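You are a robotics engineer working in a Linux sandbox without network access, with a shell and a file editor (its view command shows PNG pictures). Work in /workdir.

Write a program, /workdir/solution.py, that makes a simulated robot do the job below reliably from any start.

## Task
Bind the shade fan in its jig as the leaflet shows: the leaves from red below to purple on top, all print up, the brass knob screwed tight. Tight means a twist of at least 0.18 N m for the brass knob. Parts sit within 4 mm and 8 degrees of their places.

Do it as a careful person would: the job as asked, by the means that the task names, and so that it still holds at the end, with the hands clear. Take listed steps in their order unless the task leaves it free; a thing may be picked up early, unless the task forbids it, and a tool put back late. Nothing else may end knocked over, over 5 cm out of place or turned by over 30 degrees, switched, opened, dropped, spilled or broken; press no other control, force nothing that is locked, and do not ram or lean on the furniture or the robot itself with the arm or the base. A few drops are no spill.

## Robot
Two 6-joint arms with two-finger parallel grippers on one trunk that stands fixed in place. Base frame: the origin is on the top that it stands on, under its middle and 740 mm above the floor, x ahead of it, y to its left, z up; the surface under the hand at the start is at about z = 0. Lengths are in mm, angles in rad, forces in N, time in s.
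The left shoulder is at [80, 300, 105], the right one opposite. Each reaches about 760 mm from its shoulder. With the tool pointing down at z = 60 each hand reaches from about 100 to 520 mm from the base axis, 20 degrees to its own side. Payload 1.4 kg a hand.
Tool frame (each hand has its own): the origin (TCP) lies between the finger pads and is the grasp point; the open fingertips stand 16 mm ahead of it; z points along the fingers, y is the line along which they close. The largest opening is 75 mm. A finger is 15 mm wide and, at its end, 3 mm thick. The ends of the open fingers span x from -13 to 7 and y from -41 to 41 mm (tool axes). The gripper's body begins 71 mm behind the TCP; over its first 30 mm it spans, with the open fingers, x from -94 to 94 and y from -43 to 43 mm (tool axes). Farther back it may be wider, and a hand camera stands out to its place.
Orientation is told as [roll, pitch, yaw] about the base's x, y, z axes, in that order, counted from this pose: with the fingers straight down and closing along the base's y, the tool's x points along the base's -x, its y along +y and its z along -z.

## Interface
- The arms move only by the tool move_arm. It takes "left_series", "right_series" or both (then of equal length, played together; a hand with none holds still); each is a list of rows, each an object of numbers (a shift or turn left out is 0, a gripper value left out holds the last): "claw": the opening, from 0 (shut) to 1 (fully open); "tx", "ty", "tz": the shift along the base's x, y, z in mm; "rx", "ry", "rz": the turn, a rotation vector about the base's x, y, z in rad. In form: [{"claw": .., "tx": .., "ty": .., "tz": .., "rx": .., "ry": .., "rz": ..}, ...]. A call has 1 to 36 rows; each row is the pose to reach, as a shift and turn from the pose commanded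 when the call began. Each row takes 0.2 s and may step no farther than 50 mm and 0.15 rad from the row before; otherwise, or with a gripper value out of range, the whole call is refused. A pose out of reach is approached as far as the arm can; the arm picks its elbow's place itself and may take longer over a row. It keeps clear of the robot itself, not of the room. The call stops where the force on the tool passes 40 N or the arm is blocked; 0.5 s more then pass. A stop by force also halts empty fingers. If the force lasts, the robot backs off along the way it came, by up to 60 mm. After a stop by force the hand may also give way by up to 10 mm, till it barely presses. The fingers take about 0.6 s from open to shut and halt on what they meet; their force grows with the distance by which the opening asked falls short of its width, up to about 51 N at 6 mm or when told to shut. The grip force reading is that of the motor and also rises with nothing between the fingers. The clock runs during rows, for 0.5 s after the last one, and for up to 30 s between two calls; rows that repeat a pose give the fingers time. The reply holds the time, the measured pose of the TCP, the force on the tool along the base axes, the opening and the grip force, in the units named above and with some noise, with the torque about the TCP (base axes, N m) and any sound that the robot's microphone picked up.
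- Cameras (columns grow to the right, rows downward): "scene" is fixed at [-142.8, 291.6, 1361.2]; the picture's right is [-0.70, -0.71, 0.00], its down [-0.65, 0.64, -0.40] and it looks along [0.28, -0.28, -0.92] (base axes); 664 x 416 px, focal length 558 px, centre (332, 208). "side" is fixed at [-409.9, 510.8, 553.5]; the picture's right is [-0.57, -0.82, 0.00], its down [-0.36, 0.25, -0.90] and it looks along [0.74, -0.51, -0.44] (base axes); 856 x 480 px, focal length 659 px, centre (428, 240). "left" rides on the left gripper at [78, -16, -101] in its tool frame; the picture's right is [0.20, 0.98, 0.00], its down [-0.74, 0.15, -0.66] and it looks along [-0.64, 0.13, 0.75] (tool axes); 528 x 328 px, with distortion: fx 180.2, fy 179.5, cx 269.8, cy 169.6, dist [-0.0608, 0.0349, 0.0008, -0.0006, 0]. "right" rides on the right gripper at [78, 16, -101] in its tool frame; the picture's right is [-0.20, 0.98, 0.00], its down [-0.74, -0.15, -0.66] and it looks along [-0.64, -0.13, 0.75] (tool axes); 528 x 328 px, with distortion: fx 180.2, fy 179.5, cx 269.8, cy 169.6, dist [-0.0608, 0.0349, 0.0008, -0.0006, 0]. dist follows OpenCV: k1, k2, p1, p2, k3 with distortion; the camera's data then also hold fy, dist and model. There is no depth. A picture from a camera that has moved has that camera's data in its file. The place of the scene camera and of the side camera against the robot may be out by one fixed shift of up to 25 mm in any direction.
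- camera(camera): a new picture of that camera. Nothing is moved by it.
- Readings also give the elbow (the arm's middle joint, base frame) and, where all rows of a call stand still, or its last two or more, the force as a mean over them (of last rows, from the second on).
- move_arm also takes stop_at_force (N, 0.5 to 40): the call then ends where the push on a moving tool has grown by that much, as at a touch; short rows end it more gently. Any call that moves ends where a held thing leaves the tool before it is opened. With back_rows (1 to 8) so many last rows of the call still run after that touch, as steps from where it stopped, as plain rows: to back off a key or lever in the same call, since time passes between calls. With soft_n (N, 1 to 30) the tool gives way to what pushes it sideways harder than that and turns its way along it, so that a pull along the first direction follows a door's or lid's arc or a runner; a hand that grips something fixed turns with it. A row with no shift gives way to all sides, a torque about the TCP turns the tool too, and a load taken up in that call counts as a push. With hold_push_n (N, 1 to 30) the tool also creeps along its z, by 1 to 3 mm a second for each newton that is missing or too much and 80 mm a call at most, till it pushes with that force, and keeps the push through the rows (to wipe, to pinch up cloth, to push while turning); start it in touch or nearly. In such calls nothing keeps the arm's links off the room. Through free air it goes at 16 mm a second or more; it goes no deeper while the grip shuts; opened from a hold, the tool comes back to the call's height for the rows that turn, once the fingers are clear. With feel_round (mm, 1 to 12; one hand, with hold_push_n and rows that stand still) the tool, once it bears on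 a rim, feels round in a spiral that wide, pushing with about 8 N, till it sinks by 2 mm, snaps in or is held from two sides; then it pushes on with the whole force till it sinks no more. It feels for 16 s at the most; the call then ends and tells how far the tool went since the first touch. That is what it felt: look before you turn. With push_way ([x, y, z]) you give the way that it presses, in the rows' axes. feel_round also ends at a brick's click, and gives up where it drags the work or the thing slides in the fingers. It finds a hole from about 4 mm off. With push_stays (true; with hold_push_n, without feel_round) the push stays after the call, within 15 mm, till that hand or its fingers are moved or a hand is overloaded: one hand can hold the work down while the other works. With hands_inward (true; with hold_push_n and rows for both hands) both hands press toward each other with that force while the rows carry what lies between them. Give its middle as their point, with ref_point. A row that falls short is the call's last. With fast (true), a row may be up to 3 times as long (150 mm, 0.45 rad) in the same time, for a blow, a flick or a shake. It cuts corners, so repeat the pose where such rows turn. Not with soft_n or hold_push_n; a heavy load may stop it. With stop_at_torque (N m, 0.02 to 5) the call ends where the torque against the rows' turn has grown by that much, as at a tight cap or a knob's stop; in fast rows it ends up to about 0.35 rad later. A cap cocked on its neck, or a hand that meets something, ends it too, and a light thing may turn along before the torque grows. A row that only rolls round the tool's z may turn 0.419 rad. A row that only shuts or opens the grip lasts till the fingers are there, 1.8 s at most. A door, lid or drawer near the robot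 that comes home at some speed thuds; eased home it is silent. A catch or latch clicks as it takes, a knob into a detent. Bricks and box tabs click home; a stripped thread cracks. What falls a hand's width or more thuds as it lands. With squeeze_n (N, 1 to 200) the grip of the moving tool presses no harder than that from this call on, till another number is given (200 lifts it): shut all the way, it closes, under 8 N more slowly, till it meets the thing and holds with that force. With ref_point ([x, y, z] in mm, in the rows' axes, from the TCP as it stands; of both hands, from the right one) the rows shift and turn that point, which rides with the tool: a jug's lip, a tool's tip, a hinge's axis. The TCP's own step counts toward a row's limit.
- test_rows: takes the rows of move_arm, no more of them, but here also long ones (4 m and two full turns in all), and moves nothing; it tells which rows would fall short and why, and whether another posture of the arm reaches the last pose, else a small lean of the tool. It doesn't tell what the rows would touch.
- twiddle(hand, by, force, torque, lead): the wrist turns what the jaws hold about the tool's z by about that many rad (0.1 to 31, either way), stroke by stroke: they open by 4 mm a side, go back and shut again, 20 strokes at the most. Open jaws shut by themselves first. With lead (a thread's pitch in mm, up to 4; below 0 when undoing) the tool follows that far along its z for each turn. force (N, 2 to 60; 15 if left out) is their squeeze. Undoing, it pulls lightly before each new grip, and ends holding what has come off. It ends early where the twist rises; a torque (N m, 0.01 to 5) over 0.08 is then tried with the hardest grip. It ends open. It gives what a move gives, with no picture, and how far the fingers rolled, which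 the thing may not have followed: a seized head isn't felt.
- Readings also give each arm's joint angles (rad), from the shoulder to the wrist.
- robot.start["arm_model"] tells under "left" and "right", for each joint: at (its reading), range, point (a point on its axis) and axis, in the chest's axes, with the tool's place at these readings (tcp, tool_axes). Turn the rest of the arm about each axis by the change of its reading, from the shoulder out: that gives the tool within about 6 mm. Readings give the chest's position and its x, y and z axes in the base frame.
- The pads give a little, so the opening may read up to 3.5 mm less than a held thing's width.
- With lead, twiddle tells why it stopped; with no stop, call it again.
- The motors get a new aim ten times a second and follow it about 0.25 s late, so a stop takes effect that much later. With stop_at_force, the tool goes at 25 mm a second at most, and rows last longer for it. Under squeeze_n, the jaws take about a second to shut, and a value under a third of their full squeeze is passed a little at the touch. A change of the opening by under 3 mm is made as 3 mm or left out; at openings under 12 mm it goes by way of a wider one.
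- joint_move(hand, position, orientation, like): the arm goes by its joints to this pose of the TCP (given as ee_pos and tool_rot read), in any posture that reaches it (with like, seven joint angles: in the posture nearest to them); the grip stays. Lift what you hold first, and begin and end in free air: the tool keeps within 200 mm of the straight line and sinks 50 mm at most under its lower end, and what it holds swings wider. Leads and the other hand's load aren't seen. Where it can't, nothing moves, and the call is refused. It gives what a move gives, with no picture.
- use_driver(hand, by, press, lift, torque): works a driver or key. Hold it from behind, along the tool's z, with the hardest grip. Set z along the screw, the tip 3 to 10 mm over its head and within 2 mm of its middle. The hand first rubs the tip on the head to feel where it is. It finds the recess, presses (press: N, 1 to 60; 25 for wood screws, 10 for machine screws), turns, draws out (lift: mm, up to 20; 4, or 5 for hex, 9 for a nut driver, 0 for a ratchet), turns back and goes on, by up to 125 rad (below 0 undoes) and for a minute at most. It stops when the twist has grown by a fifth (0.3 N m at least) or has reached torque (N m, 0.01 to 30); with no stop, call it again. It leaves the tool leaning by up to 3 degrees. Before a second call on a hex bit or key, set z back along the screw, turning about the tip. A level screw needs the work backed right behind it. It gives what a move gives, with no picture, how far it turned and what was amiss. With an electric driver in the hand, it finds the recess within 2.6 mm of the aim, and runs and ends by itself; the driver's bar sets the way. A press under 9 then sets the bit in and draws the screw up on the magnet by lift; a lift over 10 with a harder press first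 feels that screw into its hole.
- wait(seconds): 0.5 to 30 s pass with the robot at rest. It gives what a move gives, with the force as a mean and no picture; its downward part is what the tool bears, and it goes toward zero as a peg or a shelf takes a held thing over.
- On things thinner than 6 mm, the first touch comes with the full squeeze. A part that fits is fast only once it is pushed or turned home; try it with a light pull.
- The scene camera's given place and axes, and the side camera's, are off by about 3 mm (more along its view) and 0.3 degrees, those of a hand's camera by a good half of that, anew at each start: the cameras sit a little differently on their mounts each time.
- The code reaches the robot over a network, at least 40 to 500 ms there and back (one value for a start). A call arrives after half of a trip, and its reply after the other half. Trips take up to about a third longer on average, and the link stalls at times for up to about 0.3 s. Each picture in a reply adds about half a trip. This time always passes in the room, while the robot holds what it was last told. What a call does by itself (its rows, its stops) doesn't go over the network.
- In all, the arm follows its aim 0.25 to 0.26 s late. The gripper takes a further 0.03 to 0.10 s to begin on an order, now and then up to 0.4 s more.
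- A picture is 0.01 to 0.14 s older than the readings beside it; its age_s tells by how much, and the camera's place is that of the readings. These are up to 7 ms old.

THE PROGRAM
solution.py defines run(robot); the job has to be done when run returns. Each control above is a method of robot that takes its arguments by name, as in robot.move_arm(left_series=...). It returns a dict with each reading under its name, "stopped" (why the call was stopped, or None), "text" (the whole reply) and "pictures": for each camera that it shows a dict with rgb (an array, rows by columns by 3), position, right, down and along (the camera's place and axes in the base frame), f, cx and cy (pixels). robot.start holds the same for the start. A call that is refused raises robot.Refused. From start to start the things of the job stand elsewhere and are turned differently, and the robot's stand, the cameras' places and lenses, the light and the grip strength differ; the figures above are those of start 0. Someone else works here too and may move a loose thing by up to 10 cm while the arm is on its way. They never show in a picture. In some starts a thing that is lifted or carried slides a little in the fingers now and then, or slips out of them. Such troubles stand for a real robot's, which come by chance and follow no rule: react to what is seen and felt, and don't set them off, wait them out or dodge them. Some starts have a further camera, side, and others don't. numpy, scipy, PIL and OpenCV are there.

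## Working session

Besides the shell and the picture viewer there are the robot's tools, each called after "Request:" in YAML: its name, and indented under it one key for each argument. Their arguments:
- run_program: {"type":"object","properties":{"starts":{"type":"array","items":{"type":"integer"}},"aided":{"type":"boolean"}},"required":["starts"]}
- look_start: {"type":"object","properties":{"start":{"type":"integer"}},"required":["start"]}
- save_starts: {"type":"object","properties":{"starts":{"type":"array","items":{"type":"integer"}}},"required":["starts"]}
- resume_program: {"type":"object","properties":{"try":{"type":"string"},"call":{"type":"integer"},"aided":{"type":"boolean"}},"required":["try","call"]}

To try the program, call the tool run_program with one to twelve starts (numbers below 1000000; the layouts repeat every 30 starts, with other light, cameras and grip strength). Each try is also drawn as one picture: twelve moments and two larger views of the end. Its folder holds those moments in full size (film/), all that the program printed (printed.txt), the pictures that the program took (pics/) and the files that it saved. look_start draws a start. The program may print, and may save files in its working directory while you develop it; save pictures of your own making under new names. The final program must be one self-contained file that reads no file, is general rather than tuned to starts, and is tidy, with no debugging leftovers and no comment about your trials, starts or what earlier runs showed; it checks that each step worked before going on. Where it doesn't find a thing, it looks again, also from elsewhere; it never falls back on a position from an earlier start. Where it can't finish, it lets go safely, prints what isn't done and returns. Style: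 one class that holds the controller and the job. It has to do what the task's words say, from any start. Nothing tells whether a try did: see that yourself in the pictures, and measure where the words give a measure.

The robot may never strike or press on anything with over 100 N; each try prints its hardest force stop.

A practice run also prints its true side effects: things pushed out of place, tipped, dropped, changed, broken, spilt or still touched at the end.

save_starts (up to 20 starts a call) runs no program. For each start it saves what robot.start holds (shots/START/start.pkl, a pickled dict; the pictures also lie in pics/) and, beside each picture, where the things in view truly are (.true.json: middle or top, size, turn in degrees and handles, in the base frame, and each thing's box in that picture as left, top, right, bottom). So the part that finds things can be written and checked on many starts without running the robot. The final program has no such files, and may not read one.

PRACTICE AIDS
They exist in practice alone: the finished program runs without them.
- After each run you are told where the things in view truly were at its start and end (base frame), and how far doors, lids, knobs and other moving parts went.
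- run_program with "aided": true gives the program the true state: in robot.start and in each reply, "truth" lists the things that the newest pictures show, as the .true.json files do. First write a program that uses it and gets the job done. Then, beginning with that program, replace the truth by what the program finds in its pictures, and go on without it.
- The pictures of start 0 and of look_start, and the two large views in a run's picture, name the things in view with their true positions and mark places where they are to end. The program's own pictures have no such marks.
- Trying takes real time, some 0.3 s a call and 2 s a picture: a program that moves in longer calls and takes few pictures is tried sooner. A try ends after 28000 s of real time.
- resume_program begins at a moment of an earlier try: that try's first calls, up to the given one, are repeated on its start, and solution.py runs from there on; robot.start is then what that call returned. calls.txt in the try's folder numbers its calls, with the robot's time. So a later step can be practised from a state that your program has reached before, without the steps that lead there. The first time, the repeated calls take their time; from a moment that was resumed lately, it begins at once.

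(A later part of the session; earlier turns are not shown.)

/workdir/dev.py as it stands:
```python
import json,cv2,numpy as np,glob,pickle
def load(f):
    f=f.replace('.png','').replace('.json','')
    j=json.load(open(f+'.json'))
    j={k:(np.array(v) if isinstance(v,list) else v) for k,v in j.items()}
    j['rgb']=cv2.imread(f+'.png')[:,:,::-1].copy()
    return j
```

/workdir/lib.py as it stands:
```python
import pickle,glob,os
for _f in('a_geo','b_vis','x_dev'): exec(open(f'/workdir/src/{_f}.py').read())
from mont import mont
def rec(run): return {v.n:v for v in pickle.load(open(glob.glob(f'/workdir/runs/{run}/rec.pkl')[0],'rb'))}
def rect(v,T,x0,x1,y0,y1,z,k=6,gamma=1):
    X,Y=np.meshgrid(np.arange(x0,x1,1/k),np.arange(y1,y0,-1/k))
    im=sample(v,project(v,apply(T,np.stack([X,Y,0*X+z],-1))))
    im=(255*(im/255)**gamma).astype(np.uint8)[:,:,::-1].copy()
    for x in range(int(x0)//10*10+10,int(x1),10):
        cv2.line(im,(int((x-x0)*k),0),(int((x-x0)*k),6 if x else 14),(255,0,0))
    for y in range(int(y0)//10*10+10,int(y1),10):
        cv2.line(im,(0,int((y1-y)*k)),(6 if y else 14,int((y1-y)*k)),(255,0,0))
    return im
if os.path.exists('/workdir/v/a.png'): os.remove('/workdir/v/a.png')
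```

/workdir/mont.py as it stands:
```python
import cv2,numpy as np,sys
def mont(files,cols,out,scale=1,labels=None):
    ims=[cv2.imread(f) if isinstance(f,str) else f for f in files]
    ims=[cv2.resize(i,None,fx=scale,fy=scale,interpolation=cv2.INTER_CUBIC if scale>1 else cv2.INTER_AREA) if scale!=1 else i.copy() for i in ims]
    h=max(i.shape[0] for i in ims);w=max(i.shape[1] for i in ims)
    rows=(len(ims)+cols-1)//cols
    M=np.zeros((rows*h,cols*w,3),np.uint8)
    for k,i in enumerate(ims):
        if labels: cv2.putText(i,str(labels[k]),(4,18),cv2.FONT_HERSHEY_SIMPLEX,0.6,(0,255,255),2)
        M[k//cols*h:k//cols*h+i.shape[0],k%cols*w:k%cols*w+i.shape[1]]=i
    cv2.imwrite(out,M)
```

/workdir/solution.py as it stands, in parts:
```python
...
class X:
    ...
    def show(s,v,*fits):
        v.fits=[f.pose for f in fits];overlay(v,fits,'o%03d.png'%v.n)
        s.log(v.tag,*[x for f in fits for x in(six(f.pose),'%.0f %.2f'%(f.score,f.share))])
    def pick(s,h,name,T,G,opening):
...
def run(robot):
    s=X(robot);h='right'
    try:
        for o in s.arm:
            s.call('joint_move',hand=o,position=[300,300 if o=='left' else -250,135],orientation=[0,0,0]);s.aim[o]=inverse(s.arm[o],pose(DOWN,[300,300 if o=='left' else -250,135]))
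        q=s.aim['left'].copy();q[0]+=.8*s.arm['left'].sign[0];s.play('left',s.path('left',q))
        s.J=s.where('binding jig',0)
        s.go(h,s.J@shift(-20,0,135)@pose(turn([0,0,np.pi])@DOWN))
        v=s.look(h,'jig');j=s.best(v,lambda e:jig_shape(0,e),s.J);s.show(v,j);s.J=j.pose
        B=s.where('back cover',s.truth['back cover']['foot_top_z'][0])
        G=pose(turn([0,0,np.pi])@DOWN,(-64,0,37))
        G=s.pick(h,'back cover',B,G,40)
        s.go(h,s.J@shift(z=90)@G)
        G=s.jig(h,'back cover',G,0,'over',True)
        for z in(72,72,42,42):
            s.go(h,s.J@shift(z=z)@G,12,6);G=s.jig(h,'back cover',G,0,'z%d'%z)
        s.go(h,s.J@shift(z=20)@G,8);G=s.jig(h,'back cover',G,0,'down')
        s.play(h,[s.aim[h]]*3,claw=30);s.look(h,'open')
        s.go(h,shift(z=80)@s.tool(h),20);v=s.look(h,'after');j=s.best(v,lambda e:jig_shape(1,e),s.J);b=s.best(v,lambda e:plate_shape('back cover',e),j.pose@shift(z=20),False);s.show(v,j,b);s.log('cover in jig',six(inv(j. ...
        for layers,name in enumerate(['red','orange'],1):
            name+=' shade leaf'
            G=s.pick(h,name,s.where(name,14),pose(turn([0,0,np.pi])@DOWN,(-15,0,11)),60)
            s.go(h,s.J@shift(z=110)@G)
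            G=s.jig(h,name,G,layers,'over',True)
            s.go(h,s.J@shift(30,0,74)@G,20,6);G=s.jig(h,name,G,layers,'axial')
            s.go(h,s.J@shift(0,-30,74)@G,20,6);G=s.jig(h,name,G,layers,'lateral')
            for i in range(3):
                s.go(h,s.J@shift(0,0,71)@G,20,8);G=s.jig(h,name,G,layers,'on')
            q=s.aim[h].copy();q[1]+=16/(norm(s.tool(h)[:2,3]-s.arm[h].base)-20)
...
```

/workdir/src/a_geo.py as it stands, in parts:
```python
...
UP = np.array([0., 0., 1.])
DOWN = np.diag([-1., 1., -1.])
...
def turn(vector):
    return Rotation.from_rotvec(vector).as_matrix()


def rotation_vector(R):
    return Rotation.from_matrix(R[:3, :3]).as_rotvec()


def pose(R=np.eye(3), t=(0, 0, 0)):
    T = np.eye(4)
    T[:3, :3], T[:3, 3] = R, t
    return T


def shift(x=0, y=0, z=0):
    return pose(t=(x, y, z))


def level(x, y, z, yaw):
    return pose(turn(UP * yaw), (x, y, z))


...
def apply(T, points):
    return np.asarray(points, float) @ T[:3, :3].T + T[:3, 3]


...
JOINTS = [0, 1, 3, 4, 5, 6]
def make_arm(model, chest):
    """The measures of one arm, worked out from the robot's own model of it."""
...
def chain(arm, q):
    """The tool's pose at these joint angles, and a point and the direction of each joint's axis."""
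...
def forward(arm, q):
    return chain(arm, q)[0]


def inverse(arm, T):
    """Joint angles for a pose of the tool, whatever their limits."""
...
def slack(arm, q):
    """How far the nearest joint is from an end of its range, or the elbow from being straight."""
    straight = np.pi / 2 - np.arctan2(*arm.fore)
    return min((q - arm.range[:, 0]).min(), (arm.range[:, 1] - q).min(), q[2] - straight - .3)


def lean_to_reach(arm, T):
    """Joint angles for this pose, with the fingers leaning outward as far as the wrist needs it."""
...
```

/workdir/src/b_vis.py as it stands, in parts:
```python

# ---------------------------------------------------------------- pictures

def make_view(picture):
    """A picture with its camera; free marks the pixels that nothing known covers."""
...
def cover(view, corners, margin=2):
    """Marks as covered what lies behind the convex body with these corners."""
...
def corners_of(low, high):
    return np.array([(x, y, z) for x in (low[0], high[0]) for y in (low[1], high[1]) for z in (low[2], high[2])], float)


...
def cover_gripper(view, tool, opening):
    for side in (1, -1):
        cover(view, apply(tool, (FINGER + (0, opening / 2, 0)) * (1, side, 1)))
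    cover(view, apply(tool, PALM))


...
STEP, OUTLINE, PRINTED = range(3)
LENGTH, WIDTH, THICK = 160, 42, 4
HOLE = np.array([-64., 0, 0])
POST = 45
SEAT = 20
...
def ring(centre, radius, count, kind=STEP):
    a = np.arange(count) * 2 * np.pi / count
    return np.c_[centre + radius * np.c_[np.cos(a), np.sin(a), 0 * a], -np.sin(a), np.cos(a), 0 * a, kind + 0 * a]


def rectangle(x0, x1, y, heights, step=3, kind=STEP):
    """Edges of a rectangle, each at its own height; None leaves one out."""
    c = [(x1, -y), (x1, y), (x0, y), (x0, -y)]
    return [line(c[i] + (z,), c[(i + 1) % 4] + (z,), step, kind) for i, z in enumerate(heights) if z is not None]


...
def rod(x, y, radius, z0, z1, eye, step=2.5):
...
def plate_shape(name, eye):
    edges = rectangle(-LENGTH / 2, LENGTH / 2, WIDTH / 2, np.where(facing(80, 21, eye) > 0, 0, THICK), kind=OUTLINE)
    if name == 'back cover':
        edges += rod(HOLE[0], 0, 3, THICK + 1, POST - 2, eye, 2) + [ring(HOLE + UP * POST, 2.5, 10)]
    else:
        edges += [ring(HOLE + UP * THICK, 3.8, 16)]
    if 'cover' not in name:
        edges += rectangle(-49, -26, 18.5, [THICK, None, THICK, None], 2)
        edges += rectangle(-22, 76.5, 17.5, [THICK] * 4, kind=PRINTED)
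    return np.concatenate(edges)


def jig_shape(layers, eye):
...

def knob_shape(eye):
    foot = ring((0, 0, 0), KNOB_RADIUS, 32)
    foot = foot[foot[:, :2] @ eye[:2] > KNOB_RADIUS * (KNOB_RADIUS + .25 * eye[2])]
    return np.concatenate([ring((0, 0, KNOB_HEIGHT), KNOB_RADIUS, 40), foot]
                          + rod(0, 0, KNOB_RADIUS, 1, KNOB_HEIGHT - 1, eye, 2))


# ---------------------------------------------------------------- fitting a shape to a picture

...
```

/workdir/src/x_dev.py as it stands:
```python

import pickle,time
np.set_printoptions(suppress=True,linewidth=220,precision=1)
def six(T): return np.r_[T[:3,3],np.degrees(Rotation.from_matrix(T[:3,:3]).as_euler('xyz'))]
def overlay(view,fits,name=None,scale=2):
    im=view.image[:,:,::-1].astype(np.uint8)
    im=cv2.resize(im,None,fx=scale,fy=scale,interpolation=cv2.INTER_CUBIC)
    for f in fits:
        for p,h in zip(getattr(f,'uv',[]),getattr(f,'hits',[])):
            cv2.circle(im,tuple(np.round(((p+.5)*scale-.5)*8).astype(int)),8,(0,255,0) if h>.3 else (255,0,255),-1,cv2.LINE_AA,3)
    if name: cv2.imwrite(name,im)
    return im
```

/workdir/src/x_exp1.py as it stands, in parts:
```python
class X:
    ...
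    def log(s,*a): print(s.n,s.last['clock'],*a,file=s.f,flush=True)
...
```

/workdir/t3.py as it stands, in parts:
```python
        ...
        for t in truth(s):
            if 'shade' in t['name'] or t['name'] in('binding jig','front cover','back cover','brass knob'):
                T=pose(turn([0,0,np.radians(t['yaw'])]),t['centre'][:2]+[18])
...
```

View /workdir/v/a.png

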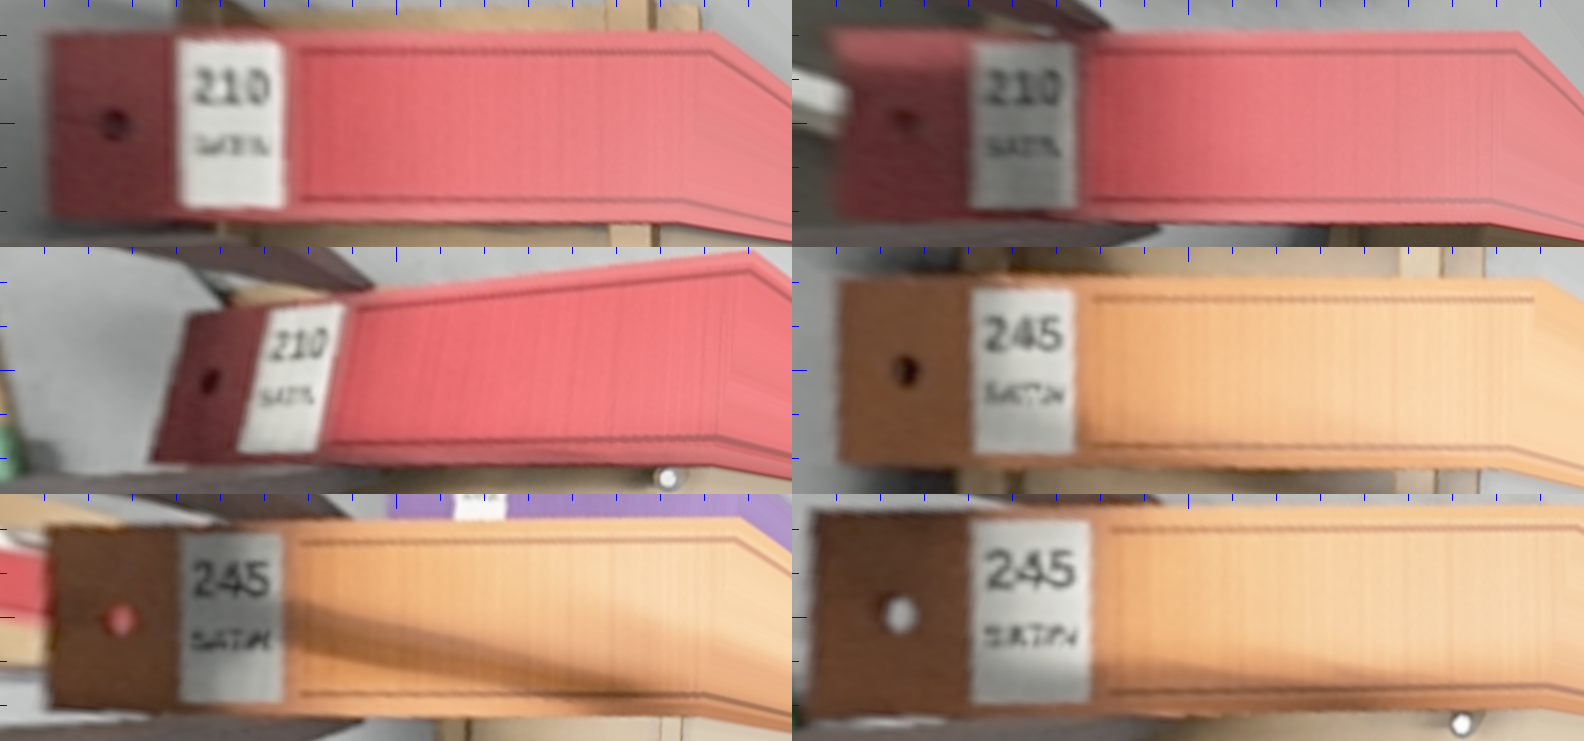

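```bash
cd /workdir; python3 - <<'E'
s=open('src/b_vis.py').read()
s=s.replace("""        edges += rectangle(-22, 76.5, 17.5, [THICK] * 4, kind=PRINTED)
""","""        edges += rectangle(-22, 77, 17, [None, THICK, None, THICK], kind=PRINTED)
""").replace("rectangle(-49, -26, 18.5,","rectangle(-49, -25.5, 18.5,")
s=s.replace("def knob_shape(eye):","""def post_shape(layers, eye):
    return np.concatenate([ring((0, 0, 0), 2, 14)] + rod(0, 0, 3, THICK * layers + 1 - POST, -2, eye, 1.5))


def knob_shape(eye):""")
s=s.replace("""# ---------------------------------------------------------------- fitting a shape""","""def shape_of(name):
    return knob_shape if name == 'knob' else lambda eye: plate_shape(name, eye)


# ---------------------------------------------------------------- fitting a shape""")
open('src/b_vis.py','w').write(s)
E
cat > src/d_job.py <<'E'

# ---------------------------------------------------------------- the job

PLATES = ['back cover', 'red', 'orange', 'yellow', 'green', 'teal', 'blue', 'purple', 'front cover']
HANDS = ('left', 'right')
STICTION = np.array([6, 11, -10, 7, 7, 8]) * 1e-3
CRUISE = 135
ROUGH = (.05, .05, .08, 10, 10, 7)
NEAR = (.025, .025, .03, 5, 5, 3)
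STEADY = (.004, .004, .008, 1.5, 1.5, .7)


class FanBinder:
    def __init__(self, robot):
        self.robot, self.now = robot, robot.start
        chest = np.array(robot.start['chest position'])
        self.arms = {hand: make_arm(robot.start['arm_model'][hand], chest) for hand in HANDS}
        self.aims = {hand: self.joints(hand) for hand in HANDS}
        self.mounts = {hand: inv(self.tool(hand)) @ make_view(robot.start['pictures'][hand]).pose for hand in HANDS}
        self.hand = None
        self.places = {}
        self.layers = 0
        self.post = HOLE + UP * (SEAT + POST)
        self.held = None

    def note(self, *what):
        pass

    # ------------------------------------------------------------ moving

    def joints(self, hand):
        return np.array(self.now[hand + '_joint angles'])[JOINTS]

    def tool(self, hand):
        R = Rotation.from_euler('xyz', self.now[hand + '_tool_rot']).as_matrix()
        return pose(R @ DOWN, self.now[hand + '_ee_pos'])

    def opening(self):
        return self.now[self.hand + '_grip_width']

    def play(self, route, opening=None, **options):
        """Takes the working hand through these joint angles, one row for each."""
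        hand, arm = self.hand, self.arms[self.hand]
        for first in range(0, len(route), 36):
            start, rows = forward(arm, self.aims[hand]), []
            for q in route[first:first + 36]:
                T = forward(arm, q)
                values = np.r_[T[:3, 3] - start[:3, 3], rotation_vector(T @ inv(start))]
                rows.append(dict(zip(('tx', 'ty', 'tz', 'rx', 'ry', 'rz'), values.tolist())))
                if opening is not None:
                    rows[-1]['claw'] = opening / 75
            self.now = self.robot.move_arm(**{hand + '_series': rows}, **options)
            self.aims[hand] = q.copy()
            if self.now['stopped'] or 'out of reach' in self.now['text']:
                self.aims[hand] = self.joints(hand)
                raise RuntimeError('the arm stopped: %s' % (self.now['stopped'] or 'out of reach'))

    def steps(self, marks, pace):
        """Fills in between joint angles so that no row is longer than the pace."""
        arm, route, before = self.arms[self.hand], [], self.aims[self.hand]
        for q in marks:
            count = 1
            while True:
                part = [before + (q - before) * i / count for i in range(count + 1)]
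                poses = [forward(arm, p) for p in part]
                if all(norm(A[:3, 3] - B[:3, 3]) < pace and norm(rotation_vector(A @ inv(B))) < .14
                       for A, B in zip(poses, poses[1:])):
                    break
                count += 1
            route, before = route + part[1:], q
        return route

    def go(self, *poses, pace=25, settle=False, **options):
        """Moves through these poses; to settle, it ends with a dying shake that frees the sticking joints."""
        marks = [lean_to_reach(self.arms[self.hand], T) for T in poses]
        shake = [marks[-1] + STICTION * size for size in (2.6, -2.4, 2.1, -1.9, 1.7, -1.4, 1.2, -1, 0)]
        self.play(self.steps(marks, pace) + (shake if settle else []), **options)
        if settle:
            off = self.joints(self.hand) - self.aims[self.hand]
            self.aims[self.hand] += off - .6 * np.clip(off, -.006, .006)

    def grip(self, opening, **options):
        self.play([self.aims[self.hand]] * 2, opening, **options)

    def raised(self, T):
        return shift(z=max(0, CRUISE - T[2, 3])) @ T

    def travel(self, T, **options):
        """Rises to cruising height and goes in a straight line to the place above this pose."""
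        arm = self.arms[self.hand]
        ends = [lean_to_reach(arm, self.raised(end)) for end in (forward(arm, self.aims[self.hand]), T)]
        a, b = (forward(arm, q)[:3, 3] for q in ends)
        count = int(max(norm(b - a) / 42, abs(ends[1] - ends[0]).sum() / .2)) + 1
        marks = []
        for part in np.arange(1, count) / count:
            q = ends[0] + part * (ends[1] - ends[0])
            marks.append(lean_to_reach(arm, pose(forward(arm, q)[:3, :3], a + part * (b - a))))
        self.play(self.steps([ends[0]] + marks + [ends[1]], 46), **options)

    def park(self):
        """Swings the working hand out to its own side, clear of the work and of the scene camera's view."""
        arm, side = self.arms[self.hand], 1 if self.hand == 'left' else -1
        self.travel(level(*(arm.base + (110, side * 280)), CRUISE, side * 1.2) @ pose(DOWN))

    def use(self, hand):
        if self.hand not in (None, hand):
            self.park()
        self.hand = hand

    # ------------------------------------------------------------ looking

    def look(self):
        view = make_view(self.robot.camera(camera=self.hand)['pictures'][self.hand])
        view.tool = view.pose @ inv(self.mounts[self.hand])
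        cover_gripper(view, view.tool, self.opening())
        return view

    def fit(self, view, name, shape, guess, spread, reaches=(12, 5, 2, 2)):
        return fit(view, name, shape, guess, spread, reaches)

    def fit_jig(self, view, spread):
        found = self.fit(view, 'jig', lambda eye: jig_shape(self.layers, eye), self.places['jig'], spread,
                         {ROUGH: (18, 6, 2, 2), NEAR: (10, 4, 2, 2), STEADY: (5, 2, 2)}[spread])
        self.places['jig'] = found.pose
        return found

    def fit_held(self, view, name, spread=NEAR):
        """Finds how the hand holds the thing, and marks what the thing hides."""
        found = self.fit(view, name, shape_of(name), view.tool @ inv(self.held), spread)
        self.held = inv(found.pose) @ view.tool
        low, high = ((-14, -14, 0), (14, 14, 13)) if name == 'knob' else ((-80, -21, 0), (80, 21, THICK))
        cover(view, apply(found.pose, corners_of(low, high)))
        return found

    def survey(self, grip):
        """With the empty hand: finds the post in the jig, and the jig as it shows from where the next part goes on."""
        seat = shift(z=SEAT + POST + 6) @ grip
        self.travel(self.places['jig'] @ seat, opening=75)
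        self.fit_jig(self.look(), ROUGH)
        if self.layers:
            self.go(self.places['jig'] @ shift(HOLE[0] - apply(seat, (40, 0, 10))[0], 0, 8) @ seat)
            view = self.look()
            jig = self.fit_jig(view, NEAR).pose
            name = PLATES[self.layers - 1]
            top = self.fit(view, name, shape_of(name), jig @ shift(z=SEAT + THICK * (self.layers - 1)),
                           (.02, .01, .02, 2, 1.5, 1))
            tip = self.fit(view, 'post', lambda eye: post_shape(self.layers, eye),
                           top.pose @ pose(t=HOLE + UP * (POST - THICK * (self.layers - 1))),
                           (.01, .01, .001, 1, 1, .2), (3, 2, 2))
            self.post = apply(inv(jig), tip.pose[:3, 3])
            self.note('top', inv(jig) @ top.pose, 'post', self.post)
        self.go(self.places['jig'] @ shift(z=4) @ seat)
        self.fit_jig(self.look(), NEAR)

    # ------------------------------------------------------------ taking and placing

    def grips(self, name):
        """The ways to hold a thing, each with its cost: poses of the tool in the thing's frame."""
        def tool_at(point, yaw, tilt, depth):
            R = turn(UP * np.radians(yaw)) @ turn([0, -np.radians(tilt), 0]) @ DOWN
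            return pose(R, np.array(point) - depth * R[:, 2])
        if name == 'knob':
            return [(0, tool_at((0, 0, 2), yaw, 0, 16)) for yaw in range(0, 360, 15)]
        if name == 'back cover':
            return [(abs(tilt) + .3 * abs(yaw - 180), tool_at(HOLE + UP * 29, yaw, tilt, 8))
                    for yaw in range(0, 360, 15) for tilt in range(-10, 41, 10)]
        return [(abs(tilt) + extra, tool_at((x, 0, 2), yaw, tilt, 9))
                for x, yaw, extra in ((-20, 0, 0), (2, 180, 12)) for tilt in range(-10, 31, 5)]

    def plan(self, name):
        jig, options = self.places['jig'], []
        low = jig @ (shift(-64, 0, SEAT + THICK * self.layers) if name == 'knob' else shift(z=SEAT + THICK * self.layers))
        high = shift(z=72 - SEAT - THICK * self.layers) @ low
        for hand, arm in self.arms.items():
            for cost, grip in self.grips(name):
                room = min(slack(arm, inverse(arm, T @ grip)) for T in (self.places[name], low, high))
                if room > .07:
                    options.append((cost + 3 / room + (0 if hand == self.hand else 5), hand, grip))
        return min(options, key=lambda option: option[0])[1:]

    def take(self, name, grip):
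        width = {'knob': 28, 'back cover': 6}.get(name, WIDTH)
        self.travel(self.places[name] @ grip, opening=width + (18 if width > 6 else 28))
        T = self.fit(self.look(), name, shape_of(name), self.places[name], ROUGH, (18, 6, 2, 2)).pose
        self.go(shift(z=35) @ T @ grip)
        T = self.fit(self.look(), name, shape_of(name), T, NEAR).pose
        self.go(T @ grip, pace=12, settle=True)
        self.held = inv(T) @ self.tool(self.hand)
        self.note('off', inv(grip) @ self.held)
        self.held[:3, 3] -= self.held[:3, 1] * (self.held[:3, 1] @ (self.held[:3, 3] - grip[:3, 3]))
        self.grip(0, squeeze_n=35)
        self.note('width', self.opening())
        self.go(shift(z=20) @ T @ grip, self.raised(T @ grip))
        self.fit_held(self.look(), name)
        self.note('held', inv(grip) @ self.held)

    def watch(self, name, spread):
        """The held thing's pose in the jig's frame."""
        view = self.look()
        thing = self.fit_held(view, name, (.01, .01, .01, 1, 1, 1)).pose
        return inv(self.fit_jig(view, spread).pose) @ thing

    def seat_cover(self):
        self.travel(self.places['jig'] @ self.held)
        for height in (80, 72, 42):
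            for attempt in range(4):
                self.go(self.places['jig'] @ shift(z=height) @ self.held, pace=12, settle=True)
                seen = self.watch('back cover', STEADY)
                self.note('cover', seen)
                if abs(apply(seen, [(-64, 0, 0), (60, 0, 0)])[:, :2] - [(-64, 0), (60, 0)]).max() < 1.3:
                    break
        self.go(self.places['jig'] @ shift(z=SEAT - 2) @ self.held, pace=6)
        self.note('down', self.watch('back cover', STEADY))
        self.let_go(30)

    def dip(self, q, point, depth):
        """The joint angles at which a point that rides with the tool has sunk this far by the shoulder alone."""
        T, points, axes = chain(self.arms[self.hand], q)
        return q + np.eye(6)[1] * depth / -np.cross(axes[1], apply(T, point) - points[1])[2]

    def thread(self, name):
        arm, hole = self.arms[self.hand], (0, 0, 0) if name == 'knob' else HOLE
        self.travel(self.places['jig'] @ self.held)
        yaw = np.arctan2(-self.post[1], 60 - self.post[0])
        goal = level(*self.post, yaw) @ pose(t=-np.array(hole))
        self.go(self.places['jig'] @ shift(z=14) @ goal @ self.held)
        self.note('over', self.watch(name, STEADY))
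        for attempt in range(10):
            jig, point = self.places['jig'], apply(inv(self.held), hole)
            q = inverse(arm, jig @ shift(z=5) @ goal @ self.held)
            drift = apply(inv(jig) @ forward(arm, self.dip(q, point, 6)), point) - self.post
            self.go(jig @ shift(-drift[0], -drift[1], 5) @ goal @ self.held, pace=12, settle=True)
            seen = self.watch(name, STEADY)
            off = apply(seen, hole) - self.post
            miss = off[:2] + drift[:2] * (off[2] + 1) / 6
            self.note('on', miss, off[2], apply(seen, (60, 0, 0))[1:], seen)
            if norm(miss) < .6 + .05 * attempt and abs(apply(seen, (60, 0, 0))[1]) < 1.8 and 1.5 < off[2] < 9:
                break
        overhang = max(0, -apply(self.held, [(7, 0, 16), (-5, 0, 16)])[:, 2].min())
        rest = SEAT + THICK * self.layers + overhang + 1
        depth = off[2] + min(9, self.post[2] - rest)
        lead = self.joints(self.hand)[1] - self.aims[self.hand][1] + STICTION[1]
        self.play(self.steps([self.dip(self.aims[self.hand], point, depth) + np.eye(6)[1] * lead], 3))
        seen = self.watch(name, STEADY)
        self.note('plunged', apply(seen, hole) - self.post, seen, self.now[self.hand + '_ft_force'])
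        if apply(seen, hole)[2] > rest + 4:
            q0 = self.joints(self.hand)
            q = inverse(arm, self.places['jig'] @ shift(z=rest - self.post[2]) @ goal @ self.held)
            self.play(self.steps([q + np.clip(3 * (q - q0), -abs(STICTION), abs(STICTION))], 5))
            seen = self.watch(name, STEADY)
            self.note('down', rest, apply(seen, hole) - self.post, seen, self.now[self.hand + '_ft_force'])
        self.let_go(60)

    def let_go(self, opening):
        self.grip(opening)
        self.held = None
        self.go(shift(z=20) @ self.tool(self.hand), self.raised(self.tool(self.hand)))

    def run(self):
        for self.hand in HANDS:
            self.park()
        for name in PLATES:
            hand, grip = self.plan(name)
            self.note('PLAN', name, hand, grip)
            self.use(hand)
            self.survey(grip)
            self.take(name, grip)
            self.seat_cover() if name == 'back cover' else self.thread(name)
            self.layers += 1
        hand, grip = self.plan('knob')
        self.use(hand)
        self.survey(grip)

E
cat > src/x_run.py <<'E'

class Dev(FanBinder):
    def __init__(s,robot):
        s.f=open('log.txt','w');s.rec=[];s.n=0
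        outer=s
        class R:
            start=robot.start;Refused=robot.Refused
            def __getattr__(_,k):
                def f(**a):
                    r=getattr(robot,k)(**a);outer.n+=1
                    if r.get('stopped'): outer.note('STOPPED',k,r['stopped'])
                    if k=='camera': outer.pic=r['pictures'][a['camera']]
                    return r
                return f
        super().__init__(R())
    def note(s,*w):
        print(s.n,'%.0f'%s.now['clock'],*[six(x) if getattr(x,'shape',0)==(4,4) else '%.2f'%x if isinstance(x,float) else x for x in w],file=s.f,flush=True)
    def look(s):
        v=super().look();v.d=dict(n=s.n,hand=s.hand,tool=v.tool,opening=s.opening(),q=s.joints(s.hand),aim=s.aims[s.hand].copy(),layers=s.layers,fits=[],
            pic={k:x for k,x in s.pic.items() if k!='rgb'})
        s.rec.append(v.d);return v
    def fit(s,view,name,shape,guess,spread,reaches=(12,5,2,2)):
        f=super().fit(view,name,shape,guess,spread,reaches)
        if hasattr(view,'d'): view.d['fits'].append(dict(name=name,guess=guess,spread=spread,reaches=reaches,pose=f.pose,score=f.score,share=f.share,uv=getattr(f,'uv',[]),hits=getattr(f,'hits',[]),held=s.held is not None))
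        s.note('   fit',name,f.pose,'d',inv(guess)@f.pose,'%.0f %.2f'%(f.score,f.share));return f
def run(robot):
    s=Dev(robot)
    for t in robot.start.get('truth',[]):
        n={'binding jig':'jig','brass knob':'knob'}.get(t['name'],t['name'].replace(' shade leaf',''))
        if n in PLATES+['jig','knob']: s.places[n]=level(*t['centre'][:2],t['foot_top_z'][0],np.radians(t['yaw']))
    try: s.run()
    finally: pickle.dump(s.rec,open('rec.pkl','wb'))
E
cat > build.sh <<'E'
cd /workdir; cat src/a_geo.py src/b_vis.py $(ls src/c_find.py 2>/dev/null) src/d_job.py src/x_dev.py src/x_run.py > solution.py; python3 -c "import solution"
E
sh build.sh
```

```text
(no output)
```

Request:
run_program:
  starts: [0,5,29]
  aided: true

```text
start 0: the program ran to its end; ended at 343 s after 249 calls; force stops 0; side effects: none; picture: runs/009_start0/film.png
truly, at the start (base frame, mm): binding jig middle [237.0, -124.0, 32.0], turned 168.0 degrees; back cover middle [452.0, -86.0, 36.0], turned -94.0 degrees; red shade leaf middle [352.0, 118.0, 16.0], turned -93.0 degrees; orange shade leaf middle [362.0, -383.0, 16.0], turned -110.0 degrees; yellow shade leaf middle [223.0, -331.0, 16.0], turned -109.0 degrees; green shade leaf middle [278.0, 121.0, 16.0], turned -91.0 degrees; teal shade leaf middle [130.0, 126.0, 16.0], turned -90.0 degrees; blue shade leaf middle [293.0, -357.0, 16.0], turned -114.0 degrees; purple shade leaf middle [431.0, -409.0, 16.0], turned -112.0 degrees; front cover middle [204.0, 123.0, 16.0], turned -94.0 degrees; brass knob middle [328.0, 0.0, 7.0], turned -60.0 degrees; leaf rest middle [327.0, -370.0, 7.0], turned -111.0 degrees; tape cuttings box middle [575.0, 335.0, 35.0], turned -90.0 degrees; cover rest middle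 [452.0, -86.0, 7.0], turned -94.0 degrees; leaf rest middle [241.0, 122.0, 7.0], turned -92.0 degrees; leaflet middle [612.0, -141.0, 133.0], turned -91.0 degrees
truly, at the end (base frame, mm): binding jig middle [237.0, -124.0, 32.0], turned 168.0 degrees; back cover middle [237.0, -125.0, 44.0], turned 168.0 degrees; red shade leaf middle [237.0, -124.0, 28.0], turned 167.0 degrees; orange shade leaf middle [236.0, -124.0, 32.0], turned 167.0 degrees; yellow shade leaf middle [238.0, -125.0, 36.0], turned 167.0 degrees; green shade leaf middle [236.0, -125.0, 40.0], turned 168.0 degrees; teal shade leaf middle [236.0, -124.0, 44.0], turned 167.0 degrees; blue shade leaf middle [237.0, -125.0, 47.0], turned 167.0 degrees; purple shade leaf middle [236.0, -125.0, 51.0], turned 167.0 degrees; front cover middle [237.0, -123.0, 55.0], turned 167.0 degrees; brass knob middle [328.0, 0.0, 7.0], turned -60.0 degrees; cover rest middle [452.0, -86.0, 7.0], turned -94.0 degrees; leaf rest middle [241.0, 122.0, 7.0], turned -92.0 degrees; leaf rest middle [327.0, -370.0, 7.0], turned -111.0 degrees; leaflet middle [612.0, -141.0, 133.0], turned -91.0 degrees

start 5: the program crashed; ended at 22 s after 11 calls; force stops 0; side effects: none; picture: runs/009_start5/film.png
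truly, at the start (base frame, mm): binding jig middle [305.0, -170.0, 32.0], turned -90.0 degrees; back cover middle [182.0, -127.0, 22.0], turned 53.0 degrees; red shade leaf middle [362.0, 50.0, 16.0], turned -97.0 degrees; orange shade leaf middle [336.0, -439.0, 16.0], turned -90.0 degrees; yellow shade leaf middle [188.0, -437.0, 16.0], turned -89.0 degrees; green shade leaf middle [288.0, 58.0, 16.0], turned -95.0 degrees; teal shade leaf middle [141.0, 73.0, 16.0], turned -94.0 degrees; blue shade leaf middle [262.0, -438.0, 16.0], turned -94.0 degrees; purple shade leaf middle [410.0, -440.0, 16.0], turned -92.0 degrees; front cover middle [215.0, 65.0, 16.0], turned -98.0 degrees; brass knob middle [153.0, -82.0, 7.0], turned 6.0 degrees; tape cuttings box middle [575.0, 285.0, 35.0], turned -90.0 degrees; leaf rest middle [299.0, -438.0, 7.0], turned -91.0 degrees; leaf rest middle [251.0, 62.0, 7.0], turned -96.0 degrees; teal t-shirt middle [429.0, -900.0, 2.0], its own corners (two of the hem, then the upper outer ends) [[660.0, -1067.0, 2.0], [660.0, -734.0, 2.0], [314.0, -648.0, 3.0], [314.0, -1152.0, 3.0]], the middle of its top edge [226.0, -900.0, 2.0], 100% lying open; dye lot cards box middle [615.0, -515.0, 30.0], turned -90.0 degrees
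truly, at the end (base frame, mm): binding jig middle [305.0, -170.0, 32.0], turned -90.0 degrees; back cover middle [182.0, -127.0, 22.0], turned 53.0 degrees; red shade leaf middle [362.0, 50.0, 16.0], turned -97.0 degrees; orange shade leaf middle [336.0, -439.0, 16.0], turned -90.0 degrees; yellow shade leaf middle [188.0, -437.0, 16.0], turned -89.0 degrees; green shade leaf middle [288.0, 58.0, 16.0], turned -95.0 degrees; teal shade leaf middle [141.0, 73.0, 16.0], turned -94.0 degrees; blue shade leaf middle [262.0, -438.0, 16.0], turned -94.0 degrees; purple shade leaf middle [410.0, -440.0, 16.0], turned -92.0 degrees; front cover middle [215.0, 65.0, 16.0], turned -98.0 degrees; brass knob middle [153.0, -82.0, 7.0], turned 6.0 degrees; leaf rest middle [251.0, 62.0, 7.0], turned -96.0 degrees; cover rest middle [410.0, -170.0, 7.0], turned -90.0 degrees; leaf rest middle [299.0, -438.0, 7.0], turned -91.0 degrees
Traceback (most recent call last):
  File "solution.py", line 682, in run
    try: s.run()
         ~~~~~^^
  File "solution.py", line 633, in run
    self.take(name, grip)
    ~~~~~~~~~^^^^^^^^^^^^
  File "solution.py", line 553, in take
    self.go(T @ grip, pace=12, settle=True)
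    ~~~~~~~^^^^^^^^^^^^^^^^^^^^^^^^^^^^^^^^
  File "solution.py", line 443, in go
    self.play(self.steps(marks, pace) + (shake if settle else []), **options)
    ~~~~~~~~~^^^^^^^^^^^^^^^^^^^^^^^^^^^^^^^^^^^^^^^^^^^^^^^^^^^^^^^^^^^^^^^^
  File "solution.py", line 422, in play
    raise RuntimeError('the arm stopped: %s' % (self.now['stopped'] or 'out of reach'))
RuntimeError: the arm stopped: out of reach

start 29: the program ran to its end; ended at 374 s after 276 calls; force stops 0; side effects: none; picture: runs/009_start29/film.png
truly, at the start (base frame, mm): binding jig middle [305.0, 380.0, 32.0], turned -90.0 degrees; back cover middle [436.0, 377.0, 36.0], turned -68.0 degrees; red shade leaf middle [308.0, 594.0, 16.0], turned -118.0 degrees; orange shade leaf middle [304.0, 84.0, 16.0], turned -111.0 degrees; yellow shade leaf middle [167.0, 139.0, 16.0], turned -110.0 degrees; green shade leaf middle [242.0, 627.0, 16.0], turned -116.0 degrees; teal shade leaf middle [109.0, 694.0, 16.0], turned -115.0 degrees; blue shade leaf middle [235.0, 111.0, 16.0], turned -115.0 degrees; purple shade leaf middle [373.0, 56.0, 16.0], turned -113.0 degrees; front cover middle [176.0, 661.0, 16.0], turned -119.0 degrees; brass knob middle [217.0, 405.0, 7.0], turned 171.0 degrees; cover rest middle [410.0, 342.0, 7.0], turned -104.0 degrees; teal t-shirt middle [429.0, -350.0, 2.0], its own corners (two of the hem, then the upper outer ends) [[660.0, -517.0, 2.0], [660.0, -184.0, 2.0], [314.0, -98.0, 3.0], [314.0, -602.0, 3.0]], the middle of its top edge [226.0, -350.0, 2.0], 100% lying open; leaflet middle [612.0, 413.0, 133.0], turned -89.0 degrees; leaf rest middle [270.0, 98.0, 7.0], turned -112.0 degrees; dye lot cards box middle [615.0, 35.0, 30.0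], turned -90.0 degrees
truly, at the end (base frame, mm): binding jig middle [305.0, 380.0, 32.0], turned -90.0 degrees; back cover middle [305.0, 381.0, 44.0], turned -90.0 degrees; red shade leaf middle [305.0, 381.0, 28.0], turned -90.0 degrees; orange shade leaf middle [305.0, 381.0, 32.0], turned -90.0 degrees; yellow shade leaf middle [304.0, 381.0, 36.0], turned -90.0 degrees; green shade leaf middle [305.0, 382.0, 40.0], turned -90.0 degrees; teal shade leaf middle [305.0, 382.0, 44.0], turned -90.0 degrees; blue shade leaf middle [306.0, 386.0, 60.0], turned -91.0 degrees; purple shade leaf middle [307.0, 374.0, 62.0], turned -91.0 degrees; front cover middle [306.0, 377.0, 67.0], turned -91.0 degrees; brass knob middle [217.0, 405.0, 7.0], turned 171.0 degrees; cover rest middle [410.0, 342.0, 7.0], turned -104.0 degrees; leaf rest middle [270.0, 98.0, 7.0], turned -112.0 degrees; leaflet middle [612.0, 413.0, 133.0], turned -89.0 degrees; leaf rest middle [209.0, 644.0, 7.0], turned -117.0 degrees; teal t-shirt middle [429.0, -350.0, 2.0], its own corners (two of the hem, then the upper outer ends) [[660.0, -517.0, 2.0], [660.0, -184.0, 2.0], [314.0, -98.0, 3.0], [314.0, -602.0, 3.0]], the middle of its top edge [226.0, -350.0, 2.0], 100% lying open
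```

```bash
cd /workdir
grep -v ' fit ' runs/009_start0/log.txt | sed 's/  */ /g' | grep -v ' over \| width' | cut -c1-125 | head -70; tail -4 runs/009_start5/log.txt | cut -c1-200; tail -3 runs/009_start5/calls.txt | cut -c1-400
```

```text
2 5 PLAN back cover right [-61.3 -0. 36.5 180. 20. -0. ]
11 21 off [ 1.7 0. 1.5 -0.2 0.1 -0.1]
14 25 held [-0.6 -2.8 1.2 0.4 -0.4 1.5]
17 34 cover [ 1.1 0.6 78.9 0.6 0. -0.1]
19 36 cover [-0.5 -1. 72.1 0.1 0.3 0.4]
21 39 cover [ 0.1 -1.4 71.6 -0.2 0.3 0.2]
23 42 cover [ 0.4 -0.5 71.8 0.1 0.2 0.2]
25 45 cover [-0.9 -0. 41.7 -0. 0.3 0.3]
27 47 down [-0.7 0.1 23.5 -0.5 0.7 0.1]
29 50 PLAN red right [ 5.1 -0. 10.5 180. 20. -0. ]
33 53 top [-1.8 -0.6 19.4 0.5 -0.1 0.1] post [-65.6 0. 64.3]
40 66 off [-1.6 -1.1 -2.3 -0.1 -0.3 0.1]
43 69 held [-3.4 -2.7 0.4 0.4 0.2 0.3]
48 78 on [0.2 0.3] 3.69 [-0.1 68.9] [-1.7 -0.3 68.5 -0.2 -0.4 0.1]
50 80 plunged [ 0.8 1.2 -8.7] [-0.9 1. 57.6 2.1 -1.8 -0.2] [-1.1, -1.3, -0.5]
52 82 down 31.52 [ 1.6 -0.4 -32.5] [-0. -0.6 31.8 -0.1 0. -0.1] [0.1, 1.1, 3.4]
54 85 PLAN orange right [ 2. 0. 11. 180. 0. -0.]
58 89 top [-0.2 0.4 23.3 -0. -0.3 -0.5] post [-64.7 1.3 64. ]
65 100 off [ 0.2 0.2 -0.1 -0.5 0.1 0.3]
68 103 held [ 1.7 -2.3 -1.5 -0.8 0.4 0.2]
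73 112 on [-0.5 -0.3] 4.93 [-0.8 68.7] [-1.5 -0.3 68.8 0.1 0.1 -0.4]
75 114 plunged [-0.9 -0.8 -3.7] [-1.6 -0.2 60.1 2.1 0.2 -0.6] [-1.1, -1.1, 2.5]
77 116 down 32.53 [ -1.7 -1.3 -18.7] [-2.4 0. 44.3 -0.5 0.9 0.1] [1.3, -0.2, 10.0]
79 119 PLAN yellow right [ 2. 0. 11. 180. 0. -0.]
83 122 top [ 0.8 -1.1 28. -0. -0. 0.2] post [-64.2 0.5 65. ]
90 133 off [-0.9 -0.8 1.1 0.4 -0.2 0.1]
93 136 held [-1. -2.8 1.6 0.4 -0.3 0.4]
98 144 on [0.2 0.3] 5.88 [-0.6 70.5] [-0.4 -0.3 70.7 -0.1 0.2 -0.2]
100 146 plunged [-1.5 -0.5 0.7] [-1.7 -0.1 64.9 1.7 0.7 -0.1] [-2.3, -0.9, 4.2]
102 148 down 39.25 [ -2.1 -0.2 -21.3] [-2.3 0.1 44. -0.1 -0.3 -0.2] [0.3, -0.5, 3.9]
104 152 PLAN green right [ 3.6 -0. 10.9 180. 10. -0. ]
108 155 top [-1.4 0.1 31.4 -0.1 -0.2 -0.6] post [-64.4 0.4 64.2]
115 167 off [-0.5 0.2 -0.7 0.1 -0.2 0. ]
118 170 held [-1.4 -2.7 1.4 0.4 -0.2 0.4]
123 179 on [-1.1 -0.2] 2.51 [-1.5 67. ] [-1.6 -0.9 66.9 0.1 -0.1 -0.5]
125 182 on [-0.9 -0.2] 4.34 [-1. 69.3] [-1.6 -0.8 68.9 0.2 -0.4 -0.2]
127 185 on [0.5 0. ] 3.79 [-0.9 68.5] [-0.1 -0.6 68.2 0.3 -0.2 -0.3]
129 187 plunged [-0.1 0.5 -3.5] [-0.5 0.3 60.7 2.3 0. -0.6] [-0.9, -1.5, 2.3]
131 188 down 44.28 [ 0.3 0.9 -18.5] [-0. 1.2 45.1 -0.2 0.6 -0.1] [1.5, 2.0, 0.1]
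133 191 PLAN teal right [ 2. 0. 11. 180. 0. -0.]
137 194 top [ 0.2 0.9 34.6 -0.3 -0.3 -0. ] post [-63.7 0.5 63.3]
144 206 off [ 0. -1.1 0.9 -0.2 0. -0. ]
147 209 held [ 0.4 -3. 1.4 -0.8 -0.3 0.2]
152 218 on [ 0.5 -0.8] 4.79 [-0.9 67.9] [ 0.3 -1. 68. -0.1 0.1 0.1]
154 220 on [0.8 0.9] 5.72 [-0.2 68.7] [ 0.6 0.1 68.8 -0.2 0.1 -0.4]
156 223 on [ 0.9 -0. ] 4.82 [-1. 68.] [ 0.7 -0.7 68. -0. 0.1 -0.3]
158 226 on [-0.7 -0.9] 5.92 [-1.7 69.4] [-0.9 -1.5 69.3 -0.3 -0.1 -0.2]
160 229 on [-0.3 0.7] 5.48 [-1. 68.5] [-0.5 -0.4 68.6 -0.1 0.1 -0.6]
162 231 plunged [-0.2 0.7 -9.2] [-0. 0.4 56.4 2.5 -2. -0.7] [-0.7, -1.3, -0.9]
164 232 down 47.06 [ 0.9 -1.3 -15.2] [ 1.1 -0.7 48.1 0. -0.1 0.1] [1.9, 0.0, -0.1]
166 235 PLAN blue right [ 2. 0. 11. 180. 0. -0.]
170 238 top [ 0.4 -0.4 39.3 0. -0.5 -0.1] post [-63.9 0.2 63.7]
177 249 off [-0.9 0.1 -0.3 -0.1 -0.1 -0.3]
180 252 held [-1. -2.7 -0.1 0.2 -0.2 0.3]
185 260 on [0.9 0.1] 4.56 [-0.3 69.7] [ 0.7 -0.3 69. 0. -0.7 0.1]
187 263 on [-0.3 -0.1] 5.17 [-1.4 68.1] [-0.6 -1. 68.5 -0. 0.4 -0.3]
189 264 plunged [ 0.3 0.5 -8.6] [ 0.3 0.3 57.3 2.5 -1.9 -0.4] [0.5, -0.3, 0.0]
191 265 down 50.14 [ -0.2 -0.1 -13.9] [-0.1 0. 49.8 0.1 0. -0.1] [0.1, 0.9, 0.7]
193 268 PLAN purple right [ 2. 0. 11. 180. 0. -0.]
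197 271 top [-0.6 -0.2 43.6 0.2 -0.5 -0.4] post [-63.9 0.9 64. ]
204 283 off [-0.9 -0.4 0.7 -0.1 -0.2 0.1]
207 287 held [ 0.1 -2.9 1.3 -0.6 -0.2 0.3]
212 296 on [0.1 0.2] 5.37 [-1.2 69.1] [-0.2 -0.5 69.2 -0.2 0.2 -0.7]
214 298 plunged [ 0.6 1.1 -9.6] [ 0.7 1.3 56.6 2.1 -1.9 -0.6] [-0.9, -0.8, 0.2]
216 300 PLAN front cover right [ 2.8 -0. 11. 180. 5. -0. ]
220 304 top [ 1.1 -0.1 48.1 0.3 0.2 -0.6] post [-63.6 0.2 65.3]
227 315 off [ 2.1 -0.7 1.6 0.1 0.3 0. ]
230 318 held [-0.1 -3.2 0. 0.2 0.2 0.4]
235 327 on [-1.5 -1.6] 6.13 [-2. 71.2] [-1.6 -2.2 71.3 0. 0.1 0.2]
237 330 on [ 1.4 -0.4] 5.76 [-1.5 70.6] [ 1.3 -1.3 70.8 0. 0.2 -0.2]
4 12    fit jig [ 306.8 -171.2    0.8   -0.8   -0.2  -87. ] d [ 1.2  1.8  0.8 -0.8 -0.2  3. ] 414 0.83
6 14    fit jig [ 307.2 -170.7    0.7   -0.5   -0.3  -87. ] d [-0.5  0.4 -0.1  0.3 -0.1  0. ] 405 0.83
8 19    fit back cover [ 184.3 -124.8   -1.3   -3.1   -0.8   55.4] d [ 3.1 -0.6 -1.3 -3.1 -0.8  2.4] 164 0.90
10 20    fit back cover [ 182.6 -123.9   -1.2   -3.4   -1.    55.3] d [-0.2  1.9  0.2 -0.4 -0.2 -0.2] 154 0.85
9 20.5 s move_arm
10 20.6 s camera
11 22.3 s move_arm
```

```bash
cd /workdir; sed 's/  */ /g' runs/009_start29/log.txt | awk '/PLAN blue/,/PLAN purple/' | cut -c1-135
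```

```text
181 248 PLAN blue left [-20. 0. 11. 180. 0. 180.]
183 256 fit jig [301.2 388.7 1.3 -0.9 2. -86.7] d [-2.9 -5.6 1.2 -1.4 -0.3 -0.3] 198 0.71
185 257 fit jig [301.4 389. 1.1 -0.8 1.9 -86.5] d [-0.3 0.2 -0.2 0.1 -0.1 0.2] 208 0.74
185 257 fit teal [301.8 389. 42.9 -0.6 0.9 -85.3] d [-1.4 -0.2 1.8 0.2 -1.1 1.2] 112 0.44
185 257 fit post [297.2 452. 68.8 -0.6 0.9 -85.3] d [0.5 0.3 0. 0. 0. 0. ] 2 0.05
185 257 top [-1.4 -0.2 41.8 0.2 -1.1 1.2] post [-65.3 -1.3 65.6]
187 258 fit jig [301.8 387.4 1.4 -0.7 1.9 -86.8] d [ 1.6 0.3 0.3 0.2 0. -0.3] 204 0.73
189 261 fit blue [ 235.6 112.4 16. -0.4 0.6 -111.6] d [-1.5 -0. 2. -0.4 0.6 3.4] 201 0.80
191 263 fit blue [ 234. 111.1 14.7 -0.1 0.4 -111.5] d [ 1.9 -1.1 -1.3 0.3 -0.2 0.1] 199 0.79
192 266 off [ 0.4 0.5 -0.3 0.3 0.1 0. ]
193 268 width 41.20
195 269 fit blue [ 234.1 113.7 120.5 0.1 0.7 -111.5] d [-2.3 -1.4 0.7 0.8 -0.1 -0.1] 136 0.72
195 269 held [-1.9 1.5 0.4 1.1 0.2 -0. ]
198 273 fit blue [304.2 383.6 87.7 -0.1 1.9 -85.9] d [ 2. 0.7 1.4 -0. 0.1 0.5] 89 0.46
198 273 fit jig [301.4 388.2 1.3 -0.8 1.9 -86.7] d [-0.9 -0.4 -0.1 -0.1 0. 0.1] 82 0.78
198 273 over [ 1.9 1.4 86.5 0.6 -0.1 0.8]
200 276 fit blue [302.9 388. 74.8 -0.8 2.2 -86.1] d [-1.2 0.1 2.1 -0. 0.4 -0. ] 92 0.50
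200 276 fit jig [301. 388.6 1.3 -0.8 1.9 -86.5] d [-0.4 -0.4 -0. -0. 0. 0.1] 81 0.78
200 276 on [0.1 0.5] 8.18 [ 1.4 73.3] [-1.7 0.9 73.5 -0. 0.2 0.5]
202 278 fit blue [303.8 388.5 73.4 -3. 2. -86.1] d [-0.1 -0. 0.2 -0.1 -0.1 0.1] 91 0.50
202 278 fit jig [301.3 388.3 1.9 -0.7 2.1 -86.7] d [ 0.3 0.3 0.7 0.1 0.1 -0.1] 87 0.83
202 278 plunged [-1.3 2.3 5.7] [-2.6 1.7 71.4 -2.3 -0.1 0.6] [0.5, -2.2, 13.6]
204 280 fit blue [303.3 388.6 73.1 1. 2.7 -86.3] d [-0.1 -0. 0.3 -0.1 0. -0.1] 84 0.47
204 280 fit jig [302. 387.9 2.2 -0.6 2.2 -86.5] d [0.5 0.7 0.3 0.1 0.1 0.2] 84 0.76
204 280 down 54.06 [-2. 1.7 5.9] [-3.3 0.5 70.9 1.6 0.5 0.1] [0.0, -2.6, 11.9]
206 282 PLAN purple left [-20. 0. 11. 180. 0. 180.]
```

```bash
cd /workdir; cat >> lib.py <<'E'
from dev import load
def recs(run): return pickle.load(open(f'/workdir/runs/{run}/rec.pkl','rb'))
def view_of(run,d,mask=True):
    f=glob.glob(f"/workdir/runs/{run}/pics/{d['n']:03d}_*.png")[0]
    p=load(f);v=make_view(p);v.tool=d.get('tool');v.d=d
    if mask and d.get('hand') in('left','right'): cover_gripper(v,v.tool,d['opening'])
    return v
def show(run,ns,box=(150,0,400,230),cols=4,scale=1.6,dots=True,gamma=.8):
    D={d['n']:d for d in recs(run)};ims=[]
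    for n in ns:
        v=view_of(run,D[n]);v.image=255*(v.image/255)**gamma
        im=overlay(v,[SimpleNamespace(**f) for f in D[n]['fits']] if dots else [],scale=scale)
        ims.append(im[int(box[1]*scale):int(box[3]*scale),int(box[0]*scale):int(box[2]*scale)])
    mont(ims,cols,'/workdir/v/a.png',labels=ns)
E
python3 -c "
from lib import *
show('009_start29',[185,187,195,198,200,202],box=(180,0,370,200),cols=3,scale=2.7)"
```

```text
Traceback (most recent call last):
  File "<string>", line 3, in <module>
    show('009_start29',[185,187,195,198,200,202],box=(180,0,370,200),cols=3,scale=2.7)
    ~~~~^^^^^^^^^^^^^^^^^^^^^^^^^^^^^^^^^^^^^^^^^^^^^^^^^^^^^^^^^^^^^^^^^^^^^^^^^^^^^^
  File "/workdir/lib.py", line 25, in show
    v=view_of(run,D[n]);v.image=255*(v.image/255)**gamma
  File "/workdir/lib.py", line 18, in view_of
    f=glob.glob(f"/workdir/runs/{run}/pics/{d['n']:03d}_*.png")[0]
      ~~~~~~~~~~~~~~~~~~~~~~~~~~~~~~~~~~~~~~~~~~~~~~~~~~~~~~~~~^^^
IndexError: list index out of range
```

View /workdir/v/a.png

```text
The path /workdir/v/a.png does not exist. Please provide a valid path.
```

```bash
cd /workdir; ls runs/009_start29/pics | wc -l; ls runs/009_start29/pics/*.png | tail -4; ls runs/009_start29/pics/*.png | head -8 | xargs -n1 basename; grep -c camera runs/009_start29/calls.txt; df -h /workdir | tail -1; du -sh runs/009_start29
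```

```text
236
runs/009_start29/pics/305_left.png
runs/009_start29/pics/309_left.png
runs/009_start29/pics/311_left.png
runs/009_start29/pics/314_left.png
000_left.png
000_right.png
000_scene.png
000_side.png
006_left.png
008_left.png
011_left.png
013_left.png
114
/dev/vda        252G  2.1G   80G   3% /
34M	runs/009_start29
```

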